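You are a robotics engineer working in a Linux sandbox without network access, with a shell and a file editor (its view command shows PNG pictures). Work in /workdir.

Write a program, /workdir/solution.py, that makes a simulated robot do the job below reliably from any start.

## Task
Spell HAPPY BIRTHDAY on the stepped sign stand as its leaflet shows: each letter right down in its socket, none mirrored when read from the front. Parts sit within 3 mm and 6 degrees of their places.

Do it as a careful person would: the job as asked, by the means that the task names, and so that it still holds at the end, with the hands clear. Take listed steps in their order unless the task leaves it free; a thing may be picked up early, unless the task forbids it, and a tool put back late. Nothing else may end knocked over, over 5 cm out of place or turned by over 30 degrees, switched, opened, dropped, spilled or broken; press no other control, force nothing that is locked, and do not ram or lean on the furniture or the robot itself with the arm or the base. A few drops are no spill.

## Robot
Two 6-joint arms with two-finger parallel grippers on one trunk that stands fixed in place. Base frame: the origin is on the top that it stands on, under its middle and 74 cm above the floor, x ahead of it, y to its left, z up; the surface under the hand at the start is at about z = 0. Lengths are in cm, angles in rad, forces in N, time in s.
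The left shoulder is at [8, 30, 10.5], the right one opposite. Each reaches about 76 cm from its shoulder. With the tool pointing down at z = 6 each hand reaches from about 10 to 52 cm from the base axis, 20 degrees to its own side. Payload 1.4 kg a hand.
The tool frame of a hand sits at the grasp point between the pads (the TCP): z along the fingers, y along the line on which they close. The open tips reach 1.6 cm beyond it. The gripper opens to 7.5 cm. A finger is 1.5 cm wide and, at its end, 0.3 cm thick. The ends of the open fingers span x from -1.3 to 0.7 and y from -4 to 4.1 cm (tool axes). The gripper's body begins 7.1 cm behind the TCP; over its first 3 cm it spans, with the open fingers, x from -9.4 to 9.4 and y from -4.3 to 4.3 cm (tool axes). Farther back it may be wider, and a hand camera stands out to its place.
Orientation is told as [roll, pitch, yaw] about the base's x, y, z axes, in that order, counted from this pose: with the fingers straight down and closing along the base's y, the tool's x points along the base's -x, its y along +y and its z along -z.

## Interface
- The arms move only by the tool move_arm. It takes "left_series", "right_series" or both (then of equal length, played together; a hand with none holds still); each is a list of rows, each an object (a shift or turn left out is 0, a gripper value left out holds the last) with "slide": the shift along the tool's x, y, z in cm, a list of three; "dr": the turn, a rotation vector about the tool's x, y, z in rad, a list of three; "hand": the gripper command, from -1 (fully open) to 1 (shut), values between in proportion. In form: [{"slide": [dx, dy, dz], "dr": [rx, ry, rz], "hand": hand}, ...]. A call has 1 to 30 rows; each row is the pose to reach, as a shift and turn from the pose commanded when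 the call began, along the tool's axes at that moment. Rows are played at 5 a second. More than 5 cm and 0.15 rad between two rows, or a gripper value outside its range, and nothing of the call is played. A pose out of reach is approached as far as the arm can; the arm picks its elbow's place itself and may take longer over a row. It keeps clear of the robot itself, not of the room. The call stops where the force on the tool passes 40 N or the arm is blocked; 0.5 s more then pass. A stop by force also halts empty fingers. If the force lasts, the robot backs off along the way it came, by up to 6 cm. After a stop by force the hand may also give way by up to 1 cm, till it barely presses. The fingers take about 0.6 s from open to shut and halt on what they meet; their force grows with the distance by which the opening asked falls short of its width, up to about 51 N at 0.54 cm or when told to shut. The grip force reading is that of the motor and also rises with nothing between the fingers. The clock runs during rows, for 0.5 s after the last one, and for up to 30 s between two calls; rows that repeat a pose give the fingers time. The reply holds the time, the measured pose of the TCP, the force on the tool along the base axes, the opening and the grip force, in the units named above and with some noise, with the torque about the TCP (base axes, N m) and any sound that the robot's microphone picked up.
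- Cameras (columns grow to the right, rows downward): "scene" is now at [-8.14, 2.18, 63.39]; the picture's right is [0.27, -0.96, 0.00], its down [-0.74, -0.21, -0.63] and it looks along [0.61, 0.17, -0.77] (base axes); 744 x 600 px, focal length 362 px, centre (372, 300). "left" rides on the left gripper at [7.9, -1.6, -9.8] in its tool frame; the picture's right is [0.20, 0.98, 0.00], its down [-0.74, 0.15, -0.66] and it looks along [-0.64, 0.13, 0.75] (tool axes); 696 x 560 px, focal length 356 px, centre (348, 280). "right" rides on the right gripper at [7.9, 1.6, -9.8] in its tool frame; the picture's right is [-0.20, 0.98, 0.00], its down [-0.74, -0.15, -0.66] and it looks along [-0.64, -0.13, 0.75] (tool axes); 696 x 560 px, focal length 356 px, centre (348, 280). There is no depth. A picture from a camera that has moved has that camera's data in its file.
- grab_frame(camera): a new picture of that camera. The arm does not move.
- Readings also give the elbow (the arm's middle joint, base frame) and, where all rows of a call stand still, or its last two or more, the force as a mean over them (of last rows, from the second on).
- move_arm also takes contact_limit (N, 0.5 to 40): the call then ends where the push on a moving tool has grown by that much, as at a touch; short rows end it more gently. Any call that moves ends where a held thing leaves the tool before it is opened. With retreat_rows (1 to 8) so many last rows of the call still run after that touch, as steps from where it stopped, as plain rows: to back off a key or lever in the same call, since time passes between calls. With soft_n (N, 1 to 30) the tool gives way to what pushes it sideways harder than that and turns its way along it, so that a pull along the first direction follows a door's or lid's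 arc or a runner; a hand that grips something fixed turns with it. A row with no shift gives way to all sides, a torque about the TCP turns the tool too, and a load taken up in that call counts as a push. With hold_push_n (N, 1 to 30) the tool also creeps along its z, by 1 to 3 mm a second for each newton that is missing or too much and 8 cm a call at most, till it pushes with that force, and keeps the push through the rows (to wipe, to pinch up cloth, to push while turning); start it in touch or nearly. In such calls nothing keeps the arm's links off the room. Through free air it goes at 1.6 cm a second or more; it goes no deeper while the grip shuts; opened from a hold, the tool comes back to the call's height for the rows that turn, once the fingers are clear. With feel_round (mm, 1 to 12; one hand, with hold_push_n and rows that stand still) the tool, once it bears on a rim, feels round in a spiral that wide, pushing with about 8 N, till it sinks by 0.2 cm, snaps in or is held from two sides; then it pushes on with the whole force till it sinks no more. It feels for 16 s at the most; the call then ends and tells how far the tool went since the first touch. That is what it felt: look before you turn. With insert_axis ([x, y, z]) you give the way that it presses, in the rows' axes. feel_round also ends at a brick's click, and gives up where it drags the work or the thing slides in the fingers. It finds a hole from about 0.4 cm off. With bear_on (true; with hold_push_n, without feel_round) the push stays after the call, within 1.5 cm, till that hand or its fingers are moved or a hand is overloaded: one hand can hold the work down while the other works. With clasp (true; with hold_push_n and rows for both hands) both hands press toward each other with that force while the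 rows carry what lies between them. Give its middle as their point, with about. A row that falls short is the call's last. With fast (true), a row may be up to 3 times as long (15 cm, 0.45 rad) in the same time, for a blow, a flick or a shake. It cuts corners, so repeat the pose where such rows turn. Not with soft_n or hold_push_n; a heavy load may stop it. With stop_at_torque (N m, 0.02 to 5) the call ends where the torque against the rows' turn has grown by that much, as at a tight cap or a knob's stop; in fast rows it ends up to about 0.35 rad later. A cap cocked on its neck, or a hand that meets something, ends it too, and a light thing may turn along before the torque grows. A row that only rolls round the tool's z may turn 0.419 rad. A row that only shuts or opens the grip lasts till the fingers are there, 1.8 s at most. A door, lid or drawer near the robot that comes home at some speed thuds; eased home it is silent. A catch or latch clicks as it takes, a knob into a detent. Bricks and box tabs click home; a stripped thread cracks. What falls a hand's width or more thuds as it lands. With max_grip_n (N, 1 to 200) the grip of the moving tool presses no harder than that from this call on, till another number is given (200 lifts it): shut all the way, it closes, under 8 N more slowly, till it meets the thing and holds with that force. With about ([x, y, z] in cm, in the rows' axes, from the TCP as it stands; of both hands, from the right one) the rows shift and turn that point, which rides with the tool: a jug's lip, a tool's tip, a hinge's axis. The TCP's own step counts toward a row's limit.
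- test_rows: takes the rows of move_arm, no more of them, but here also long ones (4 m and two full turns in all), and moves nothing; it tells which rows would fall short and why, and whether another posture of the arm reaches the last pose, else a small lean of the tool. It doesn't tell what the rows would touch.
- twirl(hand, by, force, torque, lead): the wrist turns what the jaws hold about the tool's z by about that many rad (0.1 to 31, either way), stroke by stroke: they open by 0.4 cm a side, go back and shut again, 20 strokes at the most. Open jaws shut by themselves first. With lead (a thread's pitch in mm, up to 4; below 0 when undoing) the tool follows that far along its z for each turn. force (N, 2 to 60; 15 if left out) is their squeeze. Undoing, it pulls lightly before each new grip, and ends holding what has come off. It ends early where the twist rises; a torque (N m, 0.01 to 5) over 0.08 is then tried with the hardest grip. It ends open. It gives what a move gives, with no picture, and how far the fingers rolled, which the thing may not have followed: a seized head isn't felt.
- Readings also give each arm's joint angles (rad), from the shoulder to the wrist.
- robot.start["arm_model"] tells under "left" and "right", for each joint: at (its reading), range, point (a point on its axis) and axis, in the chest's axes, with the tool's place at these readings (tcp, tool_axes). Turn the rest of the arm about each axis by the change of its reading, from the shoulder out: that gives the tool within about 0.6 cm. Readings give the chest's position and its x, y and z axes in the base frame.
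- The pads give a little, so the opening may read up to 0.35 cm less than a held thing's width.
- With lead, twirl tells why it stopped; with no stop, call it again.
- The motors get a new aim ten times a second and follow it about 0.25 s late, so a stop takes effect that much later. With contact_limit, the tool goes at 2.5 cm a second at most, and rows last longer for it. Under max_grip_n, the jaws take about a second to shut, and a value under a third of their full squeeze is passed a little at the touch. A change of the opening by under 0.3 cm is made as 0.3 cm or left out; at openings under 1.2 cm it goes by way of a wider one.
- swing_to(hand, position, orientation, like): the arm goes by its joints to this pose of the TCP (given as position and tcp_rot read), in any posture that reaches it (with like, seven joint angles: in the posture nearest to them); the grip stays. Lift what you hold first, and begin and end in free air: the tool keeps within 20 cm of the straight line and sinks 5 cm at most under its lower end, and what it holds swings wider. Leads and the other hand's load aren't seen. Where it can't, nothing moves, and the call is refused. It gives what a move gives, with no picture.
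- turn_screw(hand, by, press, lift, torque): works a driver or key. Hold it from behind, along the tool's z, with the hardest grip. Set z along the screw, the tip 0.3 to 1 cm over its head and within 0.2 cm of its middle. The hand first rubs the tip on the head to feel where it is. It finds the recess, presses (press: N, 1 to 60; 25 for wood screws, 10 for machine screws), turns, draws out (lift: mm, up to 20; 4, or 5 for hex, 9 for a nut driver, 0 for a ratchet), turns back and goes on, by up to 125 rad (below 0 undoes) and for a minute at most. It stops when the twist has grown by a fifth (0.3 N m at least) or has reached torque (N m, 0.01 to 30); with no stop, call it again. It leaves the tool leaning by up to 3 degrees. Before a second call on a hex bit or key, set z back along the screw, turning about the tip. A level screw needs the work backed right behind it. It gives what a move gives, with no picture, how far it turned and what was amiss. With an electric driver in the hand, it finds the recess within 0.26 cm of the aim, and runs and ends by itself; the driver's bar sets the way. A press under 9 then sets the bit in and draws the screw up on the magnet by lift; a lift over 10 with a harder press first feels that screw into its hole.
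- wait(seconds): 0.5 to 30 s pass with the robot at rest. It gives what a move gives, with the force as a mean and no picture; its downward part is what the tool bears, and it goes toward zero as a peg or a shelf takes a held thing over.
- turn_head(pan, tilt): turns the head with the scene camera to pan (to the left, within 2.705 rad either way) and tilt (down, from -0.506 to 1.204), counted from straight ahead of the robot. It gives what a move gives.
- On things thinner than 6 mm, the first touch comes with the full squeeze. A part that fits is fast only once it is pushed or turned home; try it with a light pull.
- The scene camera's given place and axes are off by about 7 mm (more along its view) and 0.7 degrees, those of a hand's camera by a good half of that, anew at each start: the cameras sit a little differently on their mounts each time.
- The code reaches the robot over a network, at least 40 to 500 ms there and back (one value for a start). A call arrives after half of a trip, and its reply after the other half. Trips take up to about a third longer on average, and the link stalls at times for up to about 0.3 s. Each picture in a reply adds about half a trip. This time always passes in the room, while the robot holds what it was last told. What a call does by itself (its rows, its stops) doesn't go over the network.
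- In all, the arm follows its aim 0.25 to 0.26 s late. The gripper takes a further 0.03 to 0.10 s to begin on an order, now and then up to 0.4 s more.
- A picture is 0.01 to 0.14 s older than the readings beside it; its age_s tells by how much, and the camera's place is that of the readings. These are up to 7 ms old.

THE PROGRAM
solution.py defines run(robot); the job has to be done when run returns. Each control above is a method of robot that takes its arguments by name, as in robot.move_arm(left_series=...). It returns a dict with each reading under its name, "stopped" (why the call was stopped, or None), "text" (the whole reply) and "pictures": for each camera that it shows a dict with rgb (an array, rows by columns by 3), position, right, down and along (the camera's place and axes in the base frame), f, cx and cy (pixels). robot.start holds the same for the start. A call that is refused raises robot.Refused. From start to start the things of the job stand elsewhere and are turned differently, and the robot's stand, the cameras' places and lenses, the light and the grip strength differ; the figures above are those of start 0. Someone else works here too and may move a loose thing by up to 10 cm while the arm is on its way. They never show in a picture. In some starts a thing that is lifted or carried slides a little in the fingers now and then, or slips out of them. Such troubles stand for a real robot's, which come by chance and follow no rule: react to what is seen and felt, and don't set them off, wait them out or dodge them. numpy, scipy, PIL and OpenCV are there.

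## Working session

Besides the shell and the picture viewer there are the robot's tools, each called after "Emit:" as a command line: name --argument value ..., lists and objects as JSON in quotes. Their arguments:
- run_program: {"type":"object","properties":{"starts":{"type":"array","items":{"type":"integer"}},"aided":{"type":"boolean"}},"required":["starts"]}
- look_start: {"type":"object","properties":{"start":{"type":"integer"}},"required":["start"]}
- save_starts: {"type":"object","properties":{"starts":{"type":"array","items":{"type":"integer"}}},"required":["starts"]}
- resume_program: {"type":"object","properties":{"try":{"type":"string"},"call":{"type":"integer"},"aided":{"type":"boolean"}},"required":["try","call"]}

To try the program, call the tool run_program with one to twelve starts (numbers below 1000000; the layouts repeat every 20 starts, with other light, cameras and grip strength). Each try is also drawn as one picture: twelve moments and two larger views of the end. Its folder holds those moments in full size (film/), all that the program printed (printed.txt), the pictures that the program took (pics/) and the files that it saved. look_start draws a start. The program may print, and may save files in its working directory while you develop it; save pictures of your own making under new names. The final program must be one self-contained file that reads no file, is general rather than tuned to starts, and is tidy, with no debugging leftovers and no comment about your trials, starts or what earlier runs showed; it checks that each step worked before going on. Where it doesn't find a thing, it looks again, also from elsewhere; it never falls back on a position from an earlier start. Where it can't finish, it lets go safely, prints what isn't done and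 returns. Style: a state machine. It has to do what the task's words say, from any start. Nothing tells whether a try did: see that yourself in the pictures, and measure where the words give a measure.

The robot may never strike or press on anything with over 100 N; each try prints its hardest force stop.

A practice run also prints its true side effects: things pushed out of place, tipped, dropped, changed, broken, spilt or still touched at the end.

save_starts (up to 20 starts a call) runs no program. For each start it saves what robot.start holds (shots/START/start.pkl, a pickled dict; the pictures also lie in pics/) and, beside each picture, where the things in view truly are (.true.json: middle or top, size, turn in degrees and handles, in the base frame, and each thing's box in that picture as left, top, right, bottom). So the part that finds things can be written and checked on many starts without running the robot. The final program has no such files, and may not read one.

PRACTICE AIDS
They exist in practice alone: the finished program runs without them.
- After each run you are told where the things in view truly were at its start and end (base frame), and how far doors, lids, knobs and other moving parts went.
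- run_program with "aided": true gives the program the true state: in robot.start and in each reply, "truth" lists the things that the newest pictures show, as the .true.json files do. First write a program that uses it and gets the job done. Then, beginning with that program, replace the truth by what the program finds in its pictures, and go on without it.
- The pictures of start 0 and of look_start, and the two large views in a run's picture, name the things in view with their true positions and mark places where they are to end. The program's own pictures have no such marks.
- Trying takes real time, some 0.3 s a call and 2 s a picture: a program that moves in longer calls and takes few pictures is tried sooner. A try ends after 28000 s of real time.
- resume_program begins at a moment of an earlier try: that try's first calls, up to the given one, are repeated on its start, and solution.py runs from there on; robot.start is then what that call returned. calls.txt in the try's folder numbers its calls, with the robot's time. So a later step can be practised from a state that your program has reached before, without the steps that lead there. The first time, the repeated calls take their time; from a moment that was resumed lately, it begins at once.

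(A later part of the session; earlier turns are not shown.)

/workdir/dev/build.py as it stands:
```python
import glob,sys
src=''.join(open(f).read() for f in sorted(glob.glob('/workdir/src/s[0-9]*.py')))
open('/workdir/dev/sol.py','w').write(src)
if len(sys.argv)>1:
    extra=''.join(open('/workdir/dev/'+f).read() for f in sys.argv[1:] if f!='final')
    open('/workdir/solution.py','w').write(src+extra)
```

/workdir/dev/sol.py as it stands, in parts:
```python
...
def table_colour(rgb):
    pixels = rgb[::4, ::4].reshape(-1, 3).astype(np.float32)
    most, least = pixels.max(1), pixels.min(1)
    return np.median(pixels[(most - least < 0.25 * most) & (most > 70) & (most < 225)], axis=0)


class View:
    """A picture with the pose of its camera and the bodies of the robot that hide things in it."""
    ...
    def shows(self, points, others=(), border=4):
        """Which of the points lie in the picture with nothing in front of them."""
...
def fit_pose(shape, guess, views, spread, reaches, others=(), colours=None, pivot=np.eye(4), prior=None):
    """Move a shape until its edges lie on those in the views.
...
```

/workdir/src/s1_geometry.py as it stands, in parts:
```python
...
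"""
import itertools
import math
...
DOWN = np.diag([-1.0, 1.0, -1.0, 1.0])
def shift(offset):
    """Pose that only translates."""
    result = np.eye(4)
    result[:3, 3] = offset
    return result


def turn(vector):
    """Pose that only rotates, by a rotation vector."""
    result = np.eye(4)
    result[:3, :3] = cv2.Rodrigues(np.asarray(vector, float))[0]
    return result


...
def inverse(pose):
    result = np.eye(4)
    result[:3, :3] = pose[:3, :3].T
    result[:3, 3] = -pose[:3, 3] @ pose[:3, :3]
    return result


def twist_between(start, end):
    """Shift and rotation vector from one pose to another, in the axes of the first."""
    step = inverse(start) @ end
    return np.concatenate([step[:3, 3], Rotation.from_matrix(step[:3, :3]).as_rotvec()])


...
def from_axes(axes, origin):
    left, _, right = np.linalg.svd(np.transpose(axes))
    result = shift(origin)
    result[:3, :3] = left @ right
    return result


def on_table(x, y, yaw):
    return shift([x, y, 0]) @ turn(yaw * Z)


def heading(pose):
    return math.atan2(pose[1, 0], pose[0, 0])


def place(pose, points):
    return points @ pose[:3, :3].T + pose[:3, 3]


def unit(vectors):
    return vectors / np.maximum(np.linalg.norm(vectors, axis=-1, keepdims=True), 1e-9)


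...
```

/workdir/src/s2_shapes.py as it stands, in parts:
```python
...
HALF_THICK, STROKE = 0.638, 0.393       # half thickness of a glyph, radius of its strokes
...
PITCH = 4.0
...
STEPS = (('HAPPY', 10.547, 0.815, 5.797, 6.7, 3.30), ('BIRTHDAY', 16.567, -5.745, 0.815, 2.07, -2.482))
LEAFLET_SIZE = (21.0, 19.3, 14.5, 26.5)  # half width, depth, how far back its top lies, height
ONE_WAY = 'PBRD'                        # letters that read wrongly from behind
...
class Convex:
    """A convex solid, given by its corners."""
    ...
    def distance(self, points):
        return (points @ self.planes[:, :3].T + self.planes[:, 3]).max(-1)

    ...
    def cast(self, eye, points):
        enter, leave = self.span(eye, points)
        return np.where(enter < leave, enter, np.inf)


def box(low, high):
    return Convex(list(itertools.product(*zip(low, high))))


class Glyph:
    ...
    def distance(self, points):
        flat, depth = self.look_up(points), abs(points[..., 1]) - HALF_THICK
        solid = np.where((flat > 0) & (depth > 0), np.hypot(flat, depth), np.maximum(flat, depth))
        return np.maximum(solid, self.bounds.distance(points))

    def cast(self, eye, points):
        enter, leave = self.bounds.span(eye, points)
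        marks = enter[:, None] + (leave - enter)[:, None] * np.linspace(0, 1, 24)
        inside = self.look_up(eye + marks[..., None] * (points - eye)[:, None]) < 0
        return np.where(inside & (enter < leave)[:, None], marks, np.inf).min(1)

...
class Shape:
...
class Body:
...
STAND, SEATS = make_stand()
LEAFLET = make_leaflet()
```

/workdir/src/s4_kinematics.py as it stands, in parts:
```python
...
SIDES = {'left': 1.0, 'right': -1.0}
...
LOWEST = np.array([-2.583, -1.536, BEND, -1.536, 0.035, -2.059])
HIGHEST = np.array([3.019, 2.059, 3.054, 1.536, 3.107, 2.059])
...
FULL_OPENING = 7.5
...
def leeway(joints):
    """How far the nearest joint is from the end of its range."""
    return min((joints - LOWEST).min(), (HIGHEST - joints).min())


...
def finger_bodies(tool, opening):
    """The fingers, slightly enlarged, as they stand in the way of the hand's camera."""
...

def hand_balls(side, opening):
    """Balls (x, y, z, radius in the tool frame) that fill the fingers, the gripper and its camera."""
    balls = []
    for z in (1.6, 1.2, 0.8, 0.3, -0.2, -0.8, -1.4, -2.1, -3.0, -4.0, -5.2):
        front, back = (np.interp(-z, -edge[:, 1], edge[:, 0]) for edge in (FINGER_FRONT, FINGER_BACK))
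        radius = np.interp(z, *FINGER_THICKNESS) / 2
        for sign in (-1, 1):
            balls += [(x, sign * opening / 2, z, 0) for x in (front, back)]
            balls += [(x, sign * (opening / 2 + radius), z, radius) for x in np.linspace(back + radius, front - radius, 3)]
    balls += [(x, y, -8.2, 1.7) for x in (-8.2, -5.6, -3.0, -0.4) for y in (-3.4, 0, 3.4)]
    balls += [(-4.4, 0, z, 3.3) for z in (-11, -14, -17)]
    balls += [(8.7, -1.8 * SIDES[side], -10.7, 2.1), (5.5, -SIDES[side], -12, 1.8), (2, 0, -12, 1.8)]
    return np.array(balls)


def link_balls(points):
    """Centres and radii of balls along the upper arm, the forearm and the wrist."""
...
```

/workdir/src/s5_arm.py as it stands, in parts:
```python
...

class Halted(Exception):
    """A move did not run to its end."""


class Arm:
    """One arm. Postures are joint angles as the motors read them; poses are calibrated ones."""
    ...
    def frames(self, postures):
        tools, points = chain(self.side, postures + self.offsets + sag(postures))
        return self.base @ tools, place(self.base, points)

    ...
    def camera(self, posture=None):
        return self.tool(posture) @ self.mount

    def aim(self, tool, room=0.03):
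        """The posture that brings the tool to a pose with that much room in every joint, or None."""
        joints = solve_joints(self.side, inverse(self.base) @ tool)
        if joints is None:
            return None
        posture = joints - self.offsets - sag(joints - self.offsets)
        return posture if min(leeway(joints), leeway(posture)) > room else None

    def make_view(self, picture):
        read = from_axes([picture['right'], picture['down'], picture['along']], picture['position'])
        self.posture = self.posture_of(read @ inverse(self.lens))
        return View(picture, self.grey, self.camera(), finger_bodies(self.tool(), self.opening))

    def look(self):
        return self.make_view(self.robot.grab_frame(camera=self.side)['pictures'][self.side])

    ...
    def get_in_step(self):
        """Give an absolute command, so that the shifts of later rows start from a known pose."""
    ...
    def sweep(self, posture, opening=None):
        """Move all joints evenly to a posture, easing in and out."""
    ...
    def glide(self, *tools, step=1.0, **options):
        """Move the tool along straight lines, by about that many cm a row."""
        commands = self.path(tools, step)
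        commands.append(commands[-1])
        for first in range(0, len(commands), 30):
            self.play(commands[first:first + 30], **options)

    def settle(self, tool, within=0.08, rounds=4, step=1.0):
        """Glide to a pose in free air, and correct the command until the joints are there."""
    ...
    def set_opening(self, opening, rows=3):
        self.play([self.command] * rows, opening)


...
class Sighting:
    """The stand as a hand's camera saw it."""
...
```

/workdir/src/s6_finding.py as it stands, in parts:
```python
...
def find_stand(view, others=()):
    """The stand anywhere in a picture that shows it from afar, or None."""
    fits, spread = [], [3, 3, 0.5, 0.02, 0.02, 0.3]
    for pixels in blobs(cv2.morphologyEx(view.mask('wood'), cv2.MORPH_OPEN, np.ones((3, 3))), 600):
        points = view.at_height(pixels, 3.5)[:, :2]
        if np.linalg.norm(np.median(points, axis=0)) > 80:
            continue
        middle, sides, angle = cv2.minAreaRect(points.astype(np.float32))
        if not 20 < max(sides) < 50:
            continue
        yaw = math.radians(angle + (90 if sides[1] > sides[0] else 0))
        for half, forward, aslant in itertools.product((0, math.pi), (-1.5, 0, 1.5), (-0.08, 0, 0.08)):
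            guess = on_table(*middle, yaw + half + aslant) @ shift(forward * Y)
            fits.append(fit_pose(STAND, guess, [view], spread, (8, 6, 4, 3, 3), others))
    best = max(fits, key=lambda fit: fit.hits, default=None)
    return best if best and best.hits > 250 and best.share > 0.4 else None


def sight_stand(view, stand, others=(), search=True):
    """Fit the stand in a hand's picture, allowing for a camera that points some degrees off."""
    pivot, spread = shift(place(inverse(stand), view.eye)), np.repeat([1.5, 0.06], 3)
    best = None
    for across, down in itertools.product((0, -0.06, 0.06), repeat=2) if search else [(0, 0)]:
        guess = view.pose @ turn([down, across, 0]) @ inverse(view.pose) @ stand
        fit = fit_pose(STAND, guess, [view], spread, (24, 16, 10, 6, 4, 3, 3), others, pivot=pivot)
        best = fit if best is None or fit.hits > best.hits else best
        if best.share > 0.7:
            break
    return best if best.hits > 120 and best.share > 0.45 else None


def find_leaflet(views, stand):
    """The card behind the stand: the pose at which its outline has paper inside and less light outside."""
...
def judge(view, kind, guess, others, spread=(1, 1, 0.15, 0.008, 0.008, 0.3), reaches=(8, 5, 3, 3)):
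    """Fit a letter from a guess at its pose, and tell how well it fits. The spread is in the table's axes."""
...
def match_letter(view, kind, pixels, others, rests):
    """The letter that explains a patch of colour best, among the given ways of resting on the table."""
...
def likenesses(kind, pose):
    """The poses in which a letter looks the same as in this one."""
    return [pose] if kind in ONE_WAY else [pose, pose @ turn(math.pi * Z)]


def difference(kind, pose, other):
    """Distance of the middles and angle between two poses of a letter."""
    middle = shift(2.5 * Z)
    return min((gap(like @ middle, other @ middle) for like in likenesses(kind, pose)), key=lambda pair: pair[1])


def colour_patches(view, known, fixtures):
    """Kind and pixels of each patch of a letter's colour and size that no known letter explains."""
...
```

View /workdir/view/a.jpg

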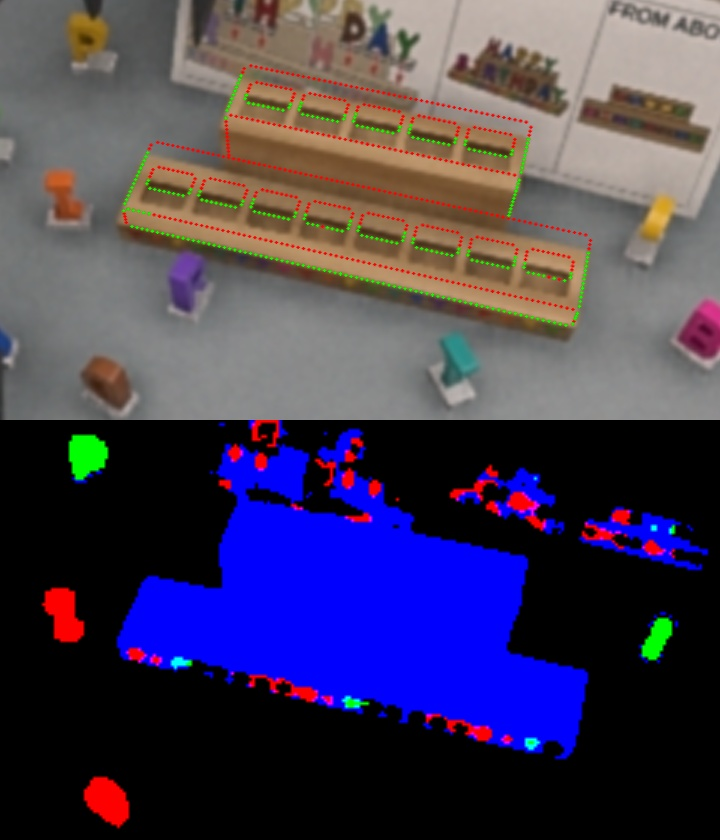

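```bash
cd /workdir/src; python - <<'EOF'
s=open('s2_shapes.py').read()
s=s.replace("19.3, 14.5, 26.5","19.3, 15.3, 26.5")
open('s2_shapes.py','w').write(s)
s=open('s6_finding.py').read()
a=s.index("        for half, forward, aslant"); b=s.index("def sight_stand")
s=s[:a]+'''        for half, back, aslant in itertools.product((0, math.pi), (-4, -2, 0, 2, 4), (-0.1, 0, 0.1)):
            fits.append(fit_from(on_table(*middle, yaw + half + aslant) @ shift(back * Y)))
    if not fits:
        return None
    rough = max(fits, key=lambda fit: fit.hits).pose
    for aside, back in itertools.product((-PITCH, -PITCH / 2, 0, PITCH / 2, PITCH), (-1.5, 0, 1.5)):
        fits.append(fit_from(on_table(*rough[:2, 3], heading(rough)) @ shift([aside, back, 0])))
    best = max(fits, key=lambda fit: fit.hits)
    return best if best.hits > 150 and best.share > 0.55 else None


'''+s[b:]
s=s.replace('''    fits, spread = [], [3, 3, 0.5, 0.02, 0.02, 0.3]
''','''    def fit_from(guess):
        return fit_pose(STAND, guess, [view], [3, 3, 0.5, 0.02, 0.02, 0.3], (8, 6, 4, 3, 3), others)

    fits = []
''')
s=s.replace('''        if best.share > 0.7:
            break
''','')
open('s6_finding.py','w').write(s)
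s=open('s4_kinematics.py').read()
s=s.replace("def hand_balls(side, opening):","@functools.lru_cache\ndef hand_balls(side, opening):").replace("(-3.4, 0, 3.4)","(-2.9, 0, 2.9)")
s+='''
def link_bodies(tool, points):
    """Rough hulls of an arm's links and gripper, as they stand in the way of the other cameras."""
    cube = np.array(list(itertools.product((-4.5, 4.5), repeat=3)))
    joints = [points[0] * [1, 1, 0], *points[:4]]
    hulls = [np.vstack([start + cube, end + cube]) for start, end in zip(joints, joints[1:])]
    hulls.append(place(tool, box([-10, -5, -20], [10.5, 5, -5]).corners))
    return [Body(Shape([Convex(hull)]), np.eye(4)) for hull in hulls]

'''
open('s4_kinematics.py','w').write(s)
s=open('s1_geometry.py').read()
s=s.replace("import itertools","import functools\nimport itertools")
open('s1_geometry.py','w').write(s)
s=open('s5_arm.py').read()
s=s.replace('''    def make_view(self, picture):
        read =''','''    def bodies(self):
        tool, points = self.frames(self.posture)
        return finger_bodies(tool, self.opening) + link_bodies(tool, points)

    def make_view(self, picture):
        read =''').replace("self.camera(), finger_bodies(self.tool(), self.opening))","self.camera(), self.bodies()[:5])")
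s=s.replace('''class Halted(Exception):
    """A move did not run to its end."""
''','''class Halted(Exception):
    """A move could not be made, or did not run to its end."""
''')
open('s5_arm.py','w').write(s)
EOF
cat > s7_planning.py <<'EOF'

# ---------------------------------------------------------------- planning

THICKNESS = 2 * HALF_THICK
APPROACH_OPENING, RELEASE_OPENING = 3.0, 2.3
HEAD_POLE = Body(Shape([box([-12, -8, 0], [8, 8, 70])]), np.eye(4))
# The strips beside the work and behind it, in the stand's frame, are left to whatever else is kept there.
OUTSKIRTS = Shape([box([43, 9, 0], [90, 40, 28]), box([-90, 9, 0], [-46, 40, 28])])
LETTER_BALLS = np.array([(x, y, z, 0) for x in (-1.6, 0, 1.6) for y in (-1, 0, 1) for z in (0, 1)]
                        + [(x, 0, z, 0.7) for x in (-0.8, 0.8) for z in (1.7, 3, 4.4)])
SIGHT_LINE = turn(0.4 * X)      # from a hand's camera to the middle of the picture above the fingers


def face_hold(height, half, lean):
    """Pose of the tool in the frame of a letter that it holds by its faces, the camera's side lower by lean."""
    return shift(height * Z) @ turn(half * Z) @ turn(-lean * Y) @ DOWN @ shift(0.3 * X)


@dataclass
class Station:
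    """A pose of the tool at a letter or at its place, and the gate in free air from which it is approached."""
    tool: np.ndarray
    gate: np.ndarray
    cost: float


class Room:
    """What is known to stand on the table, and where the arms can go among it."""

    def __init__(self, arms):
        self.arms = arms
        self.stand = Body(STAND, np.eye(4))
        self.leaflet = Body(LEAFLET, np.eye(4))
        self.loose = []         # letters that are not in their sockets and not in a hand
        self.seated = {}        # the others, by the number of their seat
        self.random = np.random.default_rng(0)

    def set_stand(self, pose):
        self.stand.pose = pose
        for number, letter in self.seated.items():
            letter.pose = self.seat(number)

    def seat(self, number):
        return self.stand.pose @ SEATS[number][1]

    def bodies(self, but=None):
        return [body for body in (self.stand, self.leaflet, *self.seated.values(), *self.loose) if body is not but]

    def clearance(self, arm, postures, opening, hold=None, but=None):
        """Free space round the arm, and round a letter held in that way, for each posture."""
        tools, points = arm.frames(np.reshape(postures, (-1, 6)))
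        balls = hand_balls(arm.side, opening)
        if hold is not None:
            balls = np.vstack([balls, np.column_stack([place(inverse(hold), LETTER_BALLS[:, :3]), LETTER_BALLS[:, 3]])])
        links, link_radii = link_balls(points)
        hand = np.einsum('nij,kj->nki', tools[:, :3, :3], balls[:, :3]) + tools[:, None, :3, 3]
        centres, radii = np.concatenate([hand, links], 1), np.concatenate([balls[:, 3], link_radii])
        free = centres[..., 2] - radii
        obstacles = [(HEAD_POLE, 0), (Body(OUTSKIRTS, self.stand.pose), 0)]
        obstacles += [(body, 1.2 if body is self.leaflet else 0.007 * getattr(body, 'range', 0)) for body in self.bodies(but)]
        for body, doubt in obstacles:
            near = np.linalg.norm(centres - body.middle, axis=2) - radii < body.shape.radius + 6
            if near.any():
                free[near] = np.minimum(free[near], body.distance(centres[near]) - radii[near.nonzero()[1]] - doubt)
        least = free.min(1)
        trunk = np.concatenate([links[:, :5], points[:, :1] * [1, 1, 0.4]], 1)
        least = np.minimum(least, (np.linalg.norm(hand[:, :, None] - trunk[:, None], axis=3).min(2) - balls[:, 3]).min(1) - 5.5)
        for other in self.arms:
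            if other is not arm:
                tool, joints = other.frames(other.posture)
                theirs = np.vstack([link_balls(joints)[0], place(tool, np.array([[0, 0, -2], [-7, 0, -8], [7, 0, -10], [-4, 0, -12]]))])
                apart = np.linalg.norm(centres[:, :, None] - theirs, axis=3).min(2) - radii
                least = np.minimum(least, apart.min(1) - 8)
        return least

    def station(self, arm, tool, hold, opening, gates, but=None):
        """The tool at work with a letter held in that way, by the first of the gates that is free; or None."""
        posture = arm.aim(tool, 0.06)
        if posture is None:
            return None
        tight = min(self.clearance(arm, posture, width, but=but)[0] for width in (THICKNESS, opening))
        if tight < 0.05:
            return None
        for rank, offset in enumerate(gates):
            way = [arm.aim(shift(part * offset) @ tool, 0.04) for part in np.linspace(0.2, 1, 5)]
            if any(each is None for each in way):
                continue
            if self.clearance(arm, way, opening, but=but).min() > min(0.8 * tight, 0.5) \
                    and self.clearance(arm, way[-1], opening, hold, but)[0] > 0.6:
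                cost = 2 * max(0.7 - tight, 0) + 4 * max(0.25 - leeway(posture), 0) + 0.1 * rank
                return Station(tool, shift(offset) @ tool, cost)
        return None

    def table_station(self, arm, pose, hold, but=None):
        return self.station(arm, pose @ hold, hold, APPROACH_OPENING, [rise * Z for rise in (6.5, 5.5, 4.5)], but)

    def seat_station(self, arm, pose, hold, but=None):
        front = -self.stand.pose[:3, 1]
        gates = [rise * Z + out * front for rise, out in ((6.5, 0), (5, 0), (4, 0), (4, 3), (3, 4))]
        return self.station(arm, pose @ hold, hold, RELEASE_OPENING, gates, but)

    def route(self, arm, goal, opening, hold=None):
        """Postures to sweep through, on a way to the goal that keeps well clear of everything."""
        start = arm.command
        ends = arm.frames(np.array([start, goal]))[0][:, :3, 3]
        room = self.clearance(arm, [start, goal], opening, hold)

        def is_free(way, wanted):
            for first, second in zip(way, way[1:]):
                postures = np.linspace(first, second, int(abs(second - first).max() / 0.035) + 3)
                away = np.linalg.norm(arm.frames(postures)[0][:, None, :3, 3] - ends, axis=2)
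                needed = np.minimum(wanted, (room - 0.1 + 0.15 * np.maximum(away - 1, 0)).min(1))
                if (self.clearance(arm, postures, opening, hold) < needed).any():
                    return False
            return True

        lifts = [np.array([0, -back, fold, 0, 0, 0]) for back, fold in ((0.12, 0), (0.25, 0), (0.4, 0.15), (0.7, 0.3))]
        detours = [[]] + [[(start + goal) / 2 + 1.3 * lift] for lift in lifts[:2]]
        detours += [[start + first, goal + second] for first, second in itertools.product(lifts, repeat=2)]
        for _ in range(120):
            parts = np.sort(self.random.random(2))
            detours.append([start + part * (goal - start) + self.random.normal([0, -0.35, 0, 0, 0, 0], 0.3) for part in parts])
        for wanted in (2.5, 1.2):
            for detour in detours:
                detour = [np.clip(via, LOWEST + 0.1, HIGHEST - 0.1) for via in detour]
                if is_free([start, *detour, goal], wanted):
                    return [*detour, goal]
        raise Halted('no free way')

    def viewpoints(self, arm, target, distances, opening, least=3.0):
        """Postures, with that much free space round the arm, in which its camera looks at the target."""
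        postures, back = [], inverse(arm.mount @ SIGHT_LINE)
        for bearing, slant, roll in itertools.product(np.arange(12) * math.pi / 6, (0.3, 0.6, 0.9), np.arange(8) * math.pi / 4):
            sight = shift(target) @ turn(bearing * Z) @ turn((math.pi - slant) * X) @ turn(roll * Z)
            postures += [arm.aim(sight @ shift(-distance * Z) @ back, 0.12) for distance in distances]
        postures = np.array([posture for posture in postures if posture is not None]).reshape(-1, 6)
        if len(postures):
            postures = postures[arm.frames(postures)[0][:, 2, 3] > 6 + least]
        return postures[self.clearance(arm, postures, opening) > least] if len(postures) else postures

EOF
cat > s8_job.py <<'EOF'

# ---------------------------------------------------------------- the job

PARKED = np.array([-1.0, -0.35, 0.95, 1.35, math.pi / 2, 0.0])
GOOD = 0.75     # quality from which a letter counts as recognised
HOLDS = [(face_hold(height, half, lean), 0.3 * (height > 3.5) + 2.5 * (lean - 0.15) ** 2)
         for height in (3.4, 3.9) for half in (0, math.pi) for lean in np.radians([-20, -10, 0, 10, 20, 28, 36])]


@dataclass
class Errand:
    """One letter taken by one arm from where it is to a seat, or to a spot on the table if seat is None."""
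    letter: Letter
    arm: Arm
    hold: np.ndarray        # pose of the tool in the letter's frame
    target: np.ndarray      # pose of the letter, in the stand's frame if it goes to a seat
    seat: int
    cost: float


class Job:
    """The state machine. Each state is a method that returns the next state, or None at the end."""

    def __init__(self, robot):
        self.robot = robot
        self.arms = [Arm(robot, side) for side in SIDES]
        self.room = Room(self.arms)
        self.scene_grey = table_colour(np.asarray(robot.start['pictures']['scene']['rgb'])[250:500, 150:600])
        self.scene_error = np.eye(4)
        self.hints = []
        self.errand = None
        self.hold = None        # pose of the tool in the frame of the letter that it holds, if any

    # ------------------------------------------------------------ helpers

    def travel(self, arm, posture, opening=None):
        """Bring an arm to a posture through free air, with the other one out of the way."""
        if posture is None:
            raise Halted('out of reach')
        for other in self.arms:
            if other is not arm and abs(other.posture - PARKED).max() > 0.1:
                self.follow(other, PARKED)
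        self.follow(arm, posture, opening)

    def follow(self, arm, posture, opening=None):
        if not arm.in_step:
            arm.get_in_step()
        hold = self.hold if self.errand and self.errand.arm is arm else None
        for via in self.room.route(arm, posture, round(max(opening or 0, arm.opening), 1), hold):
            arm.sweep(via, opening)

    def look_from_head(self):
        picture = self.robot.grab_frame(camera='scene')['pictures']['scene']
        pose = from_axes([picture['right'], picture['down'], picture['along']], picture['position'])
        return View(picture, self.scene_grey, pose @ self.scene_error, [body for arm in self.arms for body in arm.bodies()])

    def observe(self, view):
        """Bring the list of loose letters up to date with a picture."""
        room = self.room
        for letter in list(room.loose):
            others, glyph = room.bodies(but=letter), letter.shape.solids[0]
            marks = place(letter.pose, np.insert(glyph.segments.mean(1), 1, 0, axis=1))
            if view.shows(np.vstack([marks, place(letter.pose, glyph.bounds.corners)]), others).mean() < 0.6:
                continue
            again = judge(view, letter.kind, letter.pose, others)
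            if again.quality > 0.65:
                if again.range < 1.3 * letter.range or difference(letter.kind, again.pose, letter.pose)[0] > 0.025 * again.range:
                    letter.pose, letter.range, letter.quality = again.pose, again.range, again.quality
            elif again.quality < 0.45 and again.range < 85:
                room.loose.remove(letter)
        for kind, pixels in colour_patches(view, room.loose + list(room.seated.values()), [room.stand, room.leaflet]):
            letter = match_letter(view, kind, pixels, room.bodies(), [np.eye(4)])
            if letter.quality > GOOD:
                room.loose = [other for other in room.loose if np.linalg.norm(other.middle - letter.middle) > 2] + [letter]
            elif letter.quality > 0.3:
                self.hints.append((kind, letter.middle))

    def look_at(self, target, distances, arms=None, rate=None):
        """Take a picture of a point from the best place for it; None if there is no such place."""
        choices = []
        for arm in arms or self.arms:
            for posture in self.room.viewpoints(arm, target, distances, FULL_OPENING):
                eye = arm.camera(posture)[:3, 3]
                if all(body.cast(eye, target[None])[0] > 1 - 3 / np.linalg.norm(target - eye) for body in self.room.bodies()):
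                    choices.append((0.15 * np.linalg.norm(posture - arm.posture) + (rate(eye) if rate else 0), arm, posture))
        for _, arm, posture in sorted(choices, key=lambda choice: choice[0])[:3]:
            try:
                self.travel(arm, posture, FULL_OPENING)
            except Halted:
                continue
            return arm.look()
        return None

    def missing(self):
        kinds = [kind for number, (kind, _) in enumerate(SEATS) if number not in self.room.seated]
        for letter in self.room.loose:
            if letter.kind in kinds:
                kinds.remove(letter.kind)
        return kinds

    # ------------------------------------------------------------ states

    def prepare(self):
        """Draw both arms back, and find the stand and its leaflet from the head."""
        for arm in self.arms:
            arm.get_in_step()
            arm.sweep(np.append(arm.posture[0], PARKED[1:]), FULL_OPENING)
            arm.sweep(PARKED)
        view = self.look_from_head()
        fit = find_stand(view)
        self.room.set_stand(on_table(*fit.pose[:2, 3], heading(fit.pose)))
        self.room.leaflet.pose = find_leaflet([view], self.room.stand.pose)
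        return self.calibrate

    def calibrate(self):
        """Look at the stand with each hand from many sides, to learn where the hands truly are."""
        room, shots = self.room, []
        for arm in self.arms:
            postures = np.vstack([room.viewpoints(arm, place(room.stand.pose, np.array([aside, 0, 4])), (26, 34), FULL_OPENING, 5)
                                  for aside in (-5, 5)])
            chosen = [postures[np.linalg.norm(postures - np.median(postures, axis=0), axis=1).argmin()]]
            while len(chosen) < 8:
                chosen.append(postures[np.linalg.norm(postures[:, None] - chosen, axis=2).min(1).argmax()])
            while chosen:
                posture = chosen.pop(int(np.linalg.norm(chosen - arm.posture, axis=1).argmin()))
                try:
                    self.travel(arm, posture)
                except Halted:
                    continue
                view = arm.look()
                shots.append((arm, arm.posture, view))
        self.travel(self.arms[-1], PARKED)
        for search in (True, False):
            sightings = []
            for arm, posture, view in shots:
                view.pose = arm.camera(posture)
                fit = sight_stand(view, room.stand.pose, search=search)
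                if fit:
                    sightings.append(Sighting(arm, posture, view, fit))
            stand, misfits = calibrate(sightings, room.stand.pose)
            if misfits.max() > 3:
                sightings = [each for each, misfit in zip(sightings, misfits) if misfit <= 3]
                stand, misfits = calibrate(sightings, stand)
            room.set_stand(stand)
            note('calibration', len(shots), len(sightings), misfits.round(1))
        head = self.look_from_head()
        pose = room.stand.pose @ inverse(find_stand(head).pose) @ head.pose
        self.scene_error, head.pose = self.scene_error @ inverse(head.pose) @ pose, pose
        room.leaflet.pose = find_leaflet([head], room.stand.pose)
        self.observe(head)
        return self.search

    def search(self):
        """Look round the stand with the hands until all letters are found."""
        room = self.room
        spots = [place(room.stand.pose, np.array([x, y, 2.5])) for x, y in
                 ((-28, -12), (-30, 4), (-14, -22), (28, -12), (30, 6), (0, -16), (14, -22), (-38, -20), (-40, -4), (40, -8))]
        while self.missing() and spots:
            view = self.look_at(spots.pop(0), (34,))
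            if view:
                self.observe(view)
        note('search', self.missing(), len(room.loose))
        return self.choose

    def direct_errands(self, letter, number):
        room, errands = self.room, []
        for arm, (hold, cost) in itertools.product(self.arms, HOLDS):
            pick = room.table_station(arm, letter.pose, hold, letter)
            for target in likenesses(letter.kind, SEATS[number][1]) if pick else ():
                drop = room.seat_station(arm, room.stand.pose @ target, hold, letter)
                if drop:
                    errands.append(Errand(letter, arm, hold, target, number, cost + pick.cost + 1.5 * drop.cost))
        return errands

    def choose(self):
        """Plan for the next letter in the leaflet's order."""
        room = self.room
        number = next((number for number in range(len(SEATS)) if number not in room.seated), None)
        if number is None:
            return None
        errands = [errand for letter in room.loose if letter.kind == SEATS[number][0] for errand in self.direct_errands(letter, number)]
        self.errand = min(errands, key=lambda errand: errand.cost)
        return self.pick

    def pick(self):
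        room, errand = self.room, self.errand
        arm, letter = errand.arm, errand.letter
        station = room.table_station(arm, letter.pose, errand.hold, letter)
        self.travel(arm, arm.aim(station.gate), APPROACH_OPENING)
        planned = letter.pose
        self.observe(arm.look())
        if letter not in room.loose or np.max(difference(letter.kind, planned, letter.pose) / np.array([1.0, 0.15])) > 1:
            return self.choose
        tool = letter.pose @ errand.hold
        arm.settle(shift(3.8 * Z) @ tool, 0.2)
        arm.settle(tool, 0.12)
        seen = judge(arm.look(), letter.kind, letter.pose, room.bodies(but=letter))
        note('pick', seen.quality, twist_between(letter.pose, seen.pose), twist_between(tool, arm.tool()))
        before = arm.tool()
        arm.set_opening(0, 5)
        self.hold = inverse(seen.pose) @ before
        room.loose.remove(letter)
        note('grip', arm.opening)
        arm.glide(station.gate, step=1.5)
        return self.carry

    def run(self):
        state = self.prepare
        while state:
            state = state()


def note(*words):
    pass

EOF
cd ../dev; cat > dbg.py <<'EOF'

import pickle, time, traceback
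np.set_printoptions(precision=3, suppress=True, linewidth=200)
LOG = []
class Tap:
    def __init__(s, robot):
        s.r = robot; s.start = robot.start; s.Refused = robot.Refused; s.n = 0; s.truth = None; s.last = robot.start
    def __getattr__(s, name):
        f = getattr(s.r, name)
        def g(**kw):
            r = f(**kw); s.n += 1
            if r.get('truth'): s.truth = r['truth']
            if name != 'grab_frame': s.last = r
            if r['stopped'] or any('out of reach' in k for k in r): note('STOP', name, r['stopped'], [(k, r[k]) for k in r if 'out of reach' in k])
            return r
        return g
TAP = [None]
def note(*words):
    print('[%d]' % TAP[0].n, *[round(float(w), 3) if isinstance(w, (float, np.floating)) else w for w in words])
_make = Arm.make_view
def make_view(self, picture):
    v = _make(self, picture); job = JOB[0]
    LOG.append(dict(n=TAP[0].n, side=self.side, pic={k: (cv2.imencode('.png', x, [cv2.IMWRITE_PNG_COMPRESSION, 1])[1] if k == 'rgb' else x) for k, x in picture.items()}, grey=self.grey, errors=self.errors, posture=self.posture, opening=self.opening,
                    stand=job.room.stand.pose, leaflet=job.room.leaflet.pose, seated=list(job.room.seated), loose=[(l.kind, l.pose) for l in job.room.loose], hold=job.hold, state=STATE[0],
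                    errand=job.errand and (job.errand.letter.kind, job.errand.arm.side, job.errand.hold, job.errand.target, job.errand.seat, job.errand.letter.pose), truth=TAP[0].truth))
    return v
Arm.make_view = make_view
JOB = [None]; STATE = ['']
def debug_run(robot, cls):
    TAP[0] = Tap(robot); job = JOB[0] = cls(TAP[0])
    try:
        job.run()
    except Exception:
        print(traceback.format_exc())
    pickle.dump(LOG, open('log.pkl', 'wb'))
    print('calls', TAP[0].n, 'pictures', len(LOG), 'cpu', round(time.process_time()))
EOF
cat > exp4.py <<'EOF'

class Exp(Job):
    def carry(self):
        room, errand = self.room, self.errand; arm = errand.arm; kind = errand.letter.kind
        STATE[0] = 'lifted'; arm.look()
        station = room.seat_station(arm, room.stand.pose @ errand.target, errand.hold)
        self.travel(arm, arm.aim(station.gate)); STATE[0] = 'gate'; arm.look()
        arm.settle(shift(1.3 * Z) @ room.stand.pose @ errand.target @ self.hold); STATE[0] = 'hover'; arm.look()
        arm.glide(station.gate)
        # show the letter to the other hand
        other = self.arms[1 - self.arms.index(arm)]; sg = SIDES[arm.side]
        self.travel(arm, arm.aim(shift([28, 4 * sg, 15]) @ turn(-sg * 0.0 * Z) @ turn(-0.2 * Y) @ DOWN))
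        mid = place(arm.tool() @ inverse(self.hold), 0.5 * Z)
        for dx in (0, -8):
            eye = mid + [dx, -sg * 17, -0.3]; al = unit(mid - eye); r = unit(np.cross(al, Z)); best = None
            for roll in np.arange(0, 6.28, 0.2):
                C = from_axes([r, np.cross(al, r), al], eye) @ turn(roll * Z); q = other.aim(C @ inverse(other.mount @ SIGHT_LINE), 0.1)
                if q is not None:
                    c = room.clearance(other, q, 7.5)[0]
                    if best is None or c > best[0]: best = (c, q)
            note('side', best)
            if best and best[0] > -1:
                self.follow(other, best[1]); STATE[0] = 'side'; other.look()
        return None
def run(robot):
    debug_run(robot, Exp)
EOF
python build.py dbg.py exp4.py; cd ..; python -c "import solution"
```

```text
(no output)
```

Emit:
run_program --starts '[3]' --aided true

```text
start 3: the program ran to its end; ended at 193 s after 71 calls; force stops 0; side effects: signh is still touched; picture: runs/010_start3/film.png
truly, at the start (base frame, cm): birthday sign stand middle [38.9, 6.9, 3.4], turned -87.0 degrees; capital h sign letter middle [21.4, -14.6, 2.5], turned -94.0 degrees; capital a sign letter middle [17.1, 22.4, 2.5], turned 81.0 degrees; capital p sign letter middle [37.3, -20.6, 2.5], turned 174.0 degrees; capital p sign letter middle [41.8, 29.1, 2.5], turned -50.0 degrees; capital y sign letter middle [25.8, 20.0, 2.5], turned -14.0 degrees; capital b sign letter middle [36.8, -15.3, 2.5], turned -94.0 degrees; capital i sign letter middle [35.2, 30.8, 2.5], turned -179.0 degrees; capital r sign letter middle [27.0, 11.2, 2.5], turned -45.0 degrees; capital t sign letter middle [26.1, -1.8, 2.5], turned -149.0 degrees; capital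 h sign letter middle [43.9, -24.4, 2.5], turned -45.0 degrees; capital d sign letter middle [19.5, 15.7, 2.5], turned 129.0 degrees; capital a sign letter middle [31.3, -16.9, 2.5], turned -81.0 degrees; capital y sign letter middle [35.1, 39.1, 2.5], turned 89.0 degrees; screen panel middle [42.0, -37.0, 2.0], turned -90.0 degrees; eraser bar middle [33.0, -37.0, 2.8], turned 0.0 degrees
truly, at the end (base frame, cm): birthday sign stand middle [38.9, 6.9, 3.4], turned -87.0 degrees; capital h sign letter middle [27.4, 4.0, 14.3], turned 0.0 degrees; capital a sign letter middle [17.1, 22.4, 2.5], turned 81.0 degrees; capital p sign letter middle [37.3, -20.6, 2.5], turned 174.0 degrees; capital p sign letter middle [41.8, 29.1, 2.5], turned -50.0 degrees; capital y sign letter middle [25.8, 20.0, 2.5], turned -14.0 degrees; capital b sign letter middle [36.8, -15.3, 2.5], turned -94.0 degrees; capital i sign letter middle [35.2, 30.8, 2.5], turned -179.0 degrees; capital r sign letter middle [27.0, 11.2, 2.5], turned -45.0 degrees; capital t sign letter middle [26.1, -1.8, 2.5], turned -149.0 degrees; capital h sign letter middle [43.9, -24.4, 2.5], turned -45.0 degrees; capital d sign letter middle [19.5, 15.7, 2.5], turned 129.0 degrees; capital a sign letter middle [31.3, -16.9, 2.5], turned -81.0 degrees; capital y sign letter middle [35.1, 39.1, 2.5], turned 89.0 degrees; birthday sign leaflet middle [58.1, 8.4, 13.3], turned -87.0 degrees; drawing stylus middle [25.9, -37.0, 2.1], turned -90.0 degrees
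[48] calibration 16 16 [1.1 0.5 0.7 0.4 0.6 0.8 0.5 0.7 0.6 0.5 0.4 1.3 0.6 0.5 0.6 0.6]
[48] calibration 16 16 [1.1 0.5 0.8 0.4 0.6 0.8 0.5 0.8 0.6 0.4 0.3 0.7 0.6 0.4 0.7 0.6]
[49] search [] 13
[59] pick 0.741 [-0.155 -0.179 -0.157  0.    -0.     0.013] [ 0.139 -0.077 -0.007 -0.004  0.002 -0.003]
[60] grip 1.25
[71] side (np.float64(-3.3334021474470923), array([ 0.557, -0.194,  2.265,  0.104,  0.598, -0.626]))
[71] side (np.float64(-1.7986250256201535), array([ 0.326,  0.266,  2.623, -1.245,  0.459,  1.222]))
calls 71 pictures 21 cpu 9
```

```bash
cd /workdir; ls; ls src dev runs; wc -l src/*.py dev/*.py
```

```text
dev
pics
runs
shots
solution.py
src
start0
view
dev:
D.pkl
ba.py
ba2.py
build.py
cal.pkl
col.py
col2.py
dbg.py
det.py
err.py
exp1.py
exp2.py
exp3.py
exp4.py
exp_base.py
gl.py
gl2.py
gl3.py
items.pkl
kin.py
lf.py
lf2.py
mine.py
off.py
poses.pkl
poses.py
sight.pkl
sol.py
standfit.py
t1.py
t2.py
t3.py
t4.py
t5.py
util.py

runs:
002_start1
003_start0
004_start1
005_start8
007_start10
007_start15
007_start3
008_start9
009_start9
010_start3

src:
s1_geometry.py
s2_shapes.py
s3_vision.py
s4_kinematics.py
s5_arm.py
s6_finding.py
s7_planning.py
s8_job.py
    85 src/s1_geometry.py
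   244 src/s2_shapes.py
   150 src/s3_vision.py
   118 src/s4_kinematics.py
   208 src/s5_arm.py
   198 src/s6_finding.py
   140 src/s7_planning.py
   215 src/s8_job.py
    35 dev/ba.py
    40 dev/ba2.py
     6 dev/build.py
    28 dev/col.py
    27 dev/col2.py
    36 dev/dbg.py
    33 dev/det.py
    31 dev/err.py
    14 dev/exp1.py
    46 dev/exp2.py
    16 dev/exp3.py
    26 dev/exp4.py
    49 dev/exp_base.py
    19 dev/gl.py
    12 dev/gl2.py
    51 dev/gl3.py
    68 dev/kin.py
    16 dev/lf.py
    12 dev/lf2.py
    21 dev/mine.py
    42 dev/off.py
    16 dev/poses.py
  1358 dev/sol.py
   109 dev/standfit.py
    28 dev/t1.py
    16 dev/t2.py
    13 dev/t3.py
    34 dev/t4.py
    19 dev/t5.py
    20 dev/util.py
  3599 total
```

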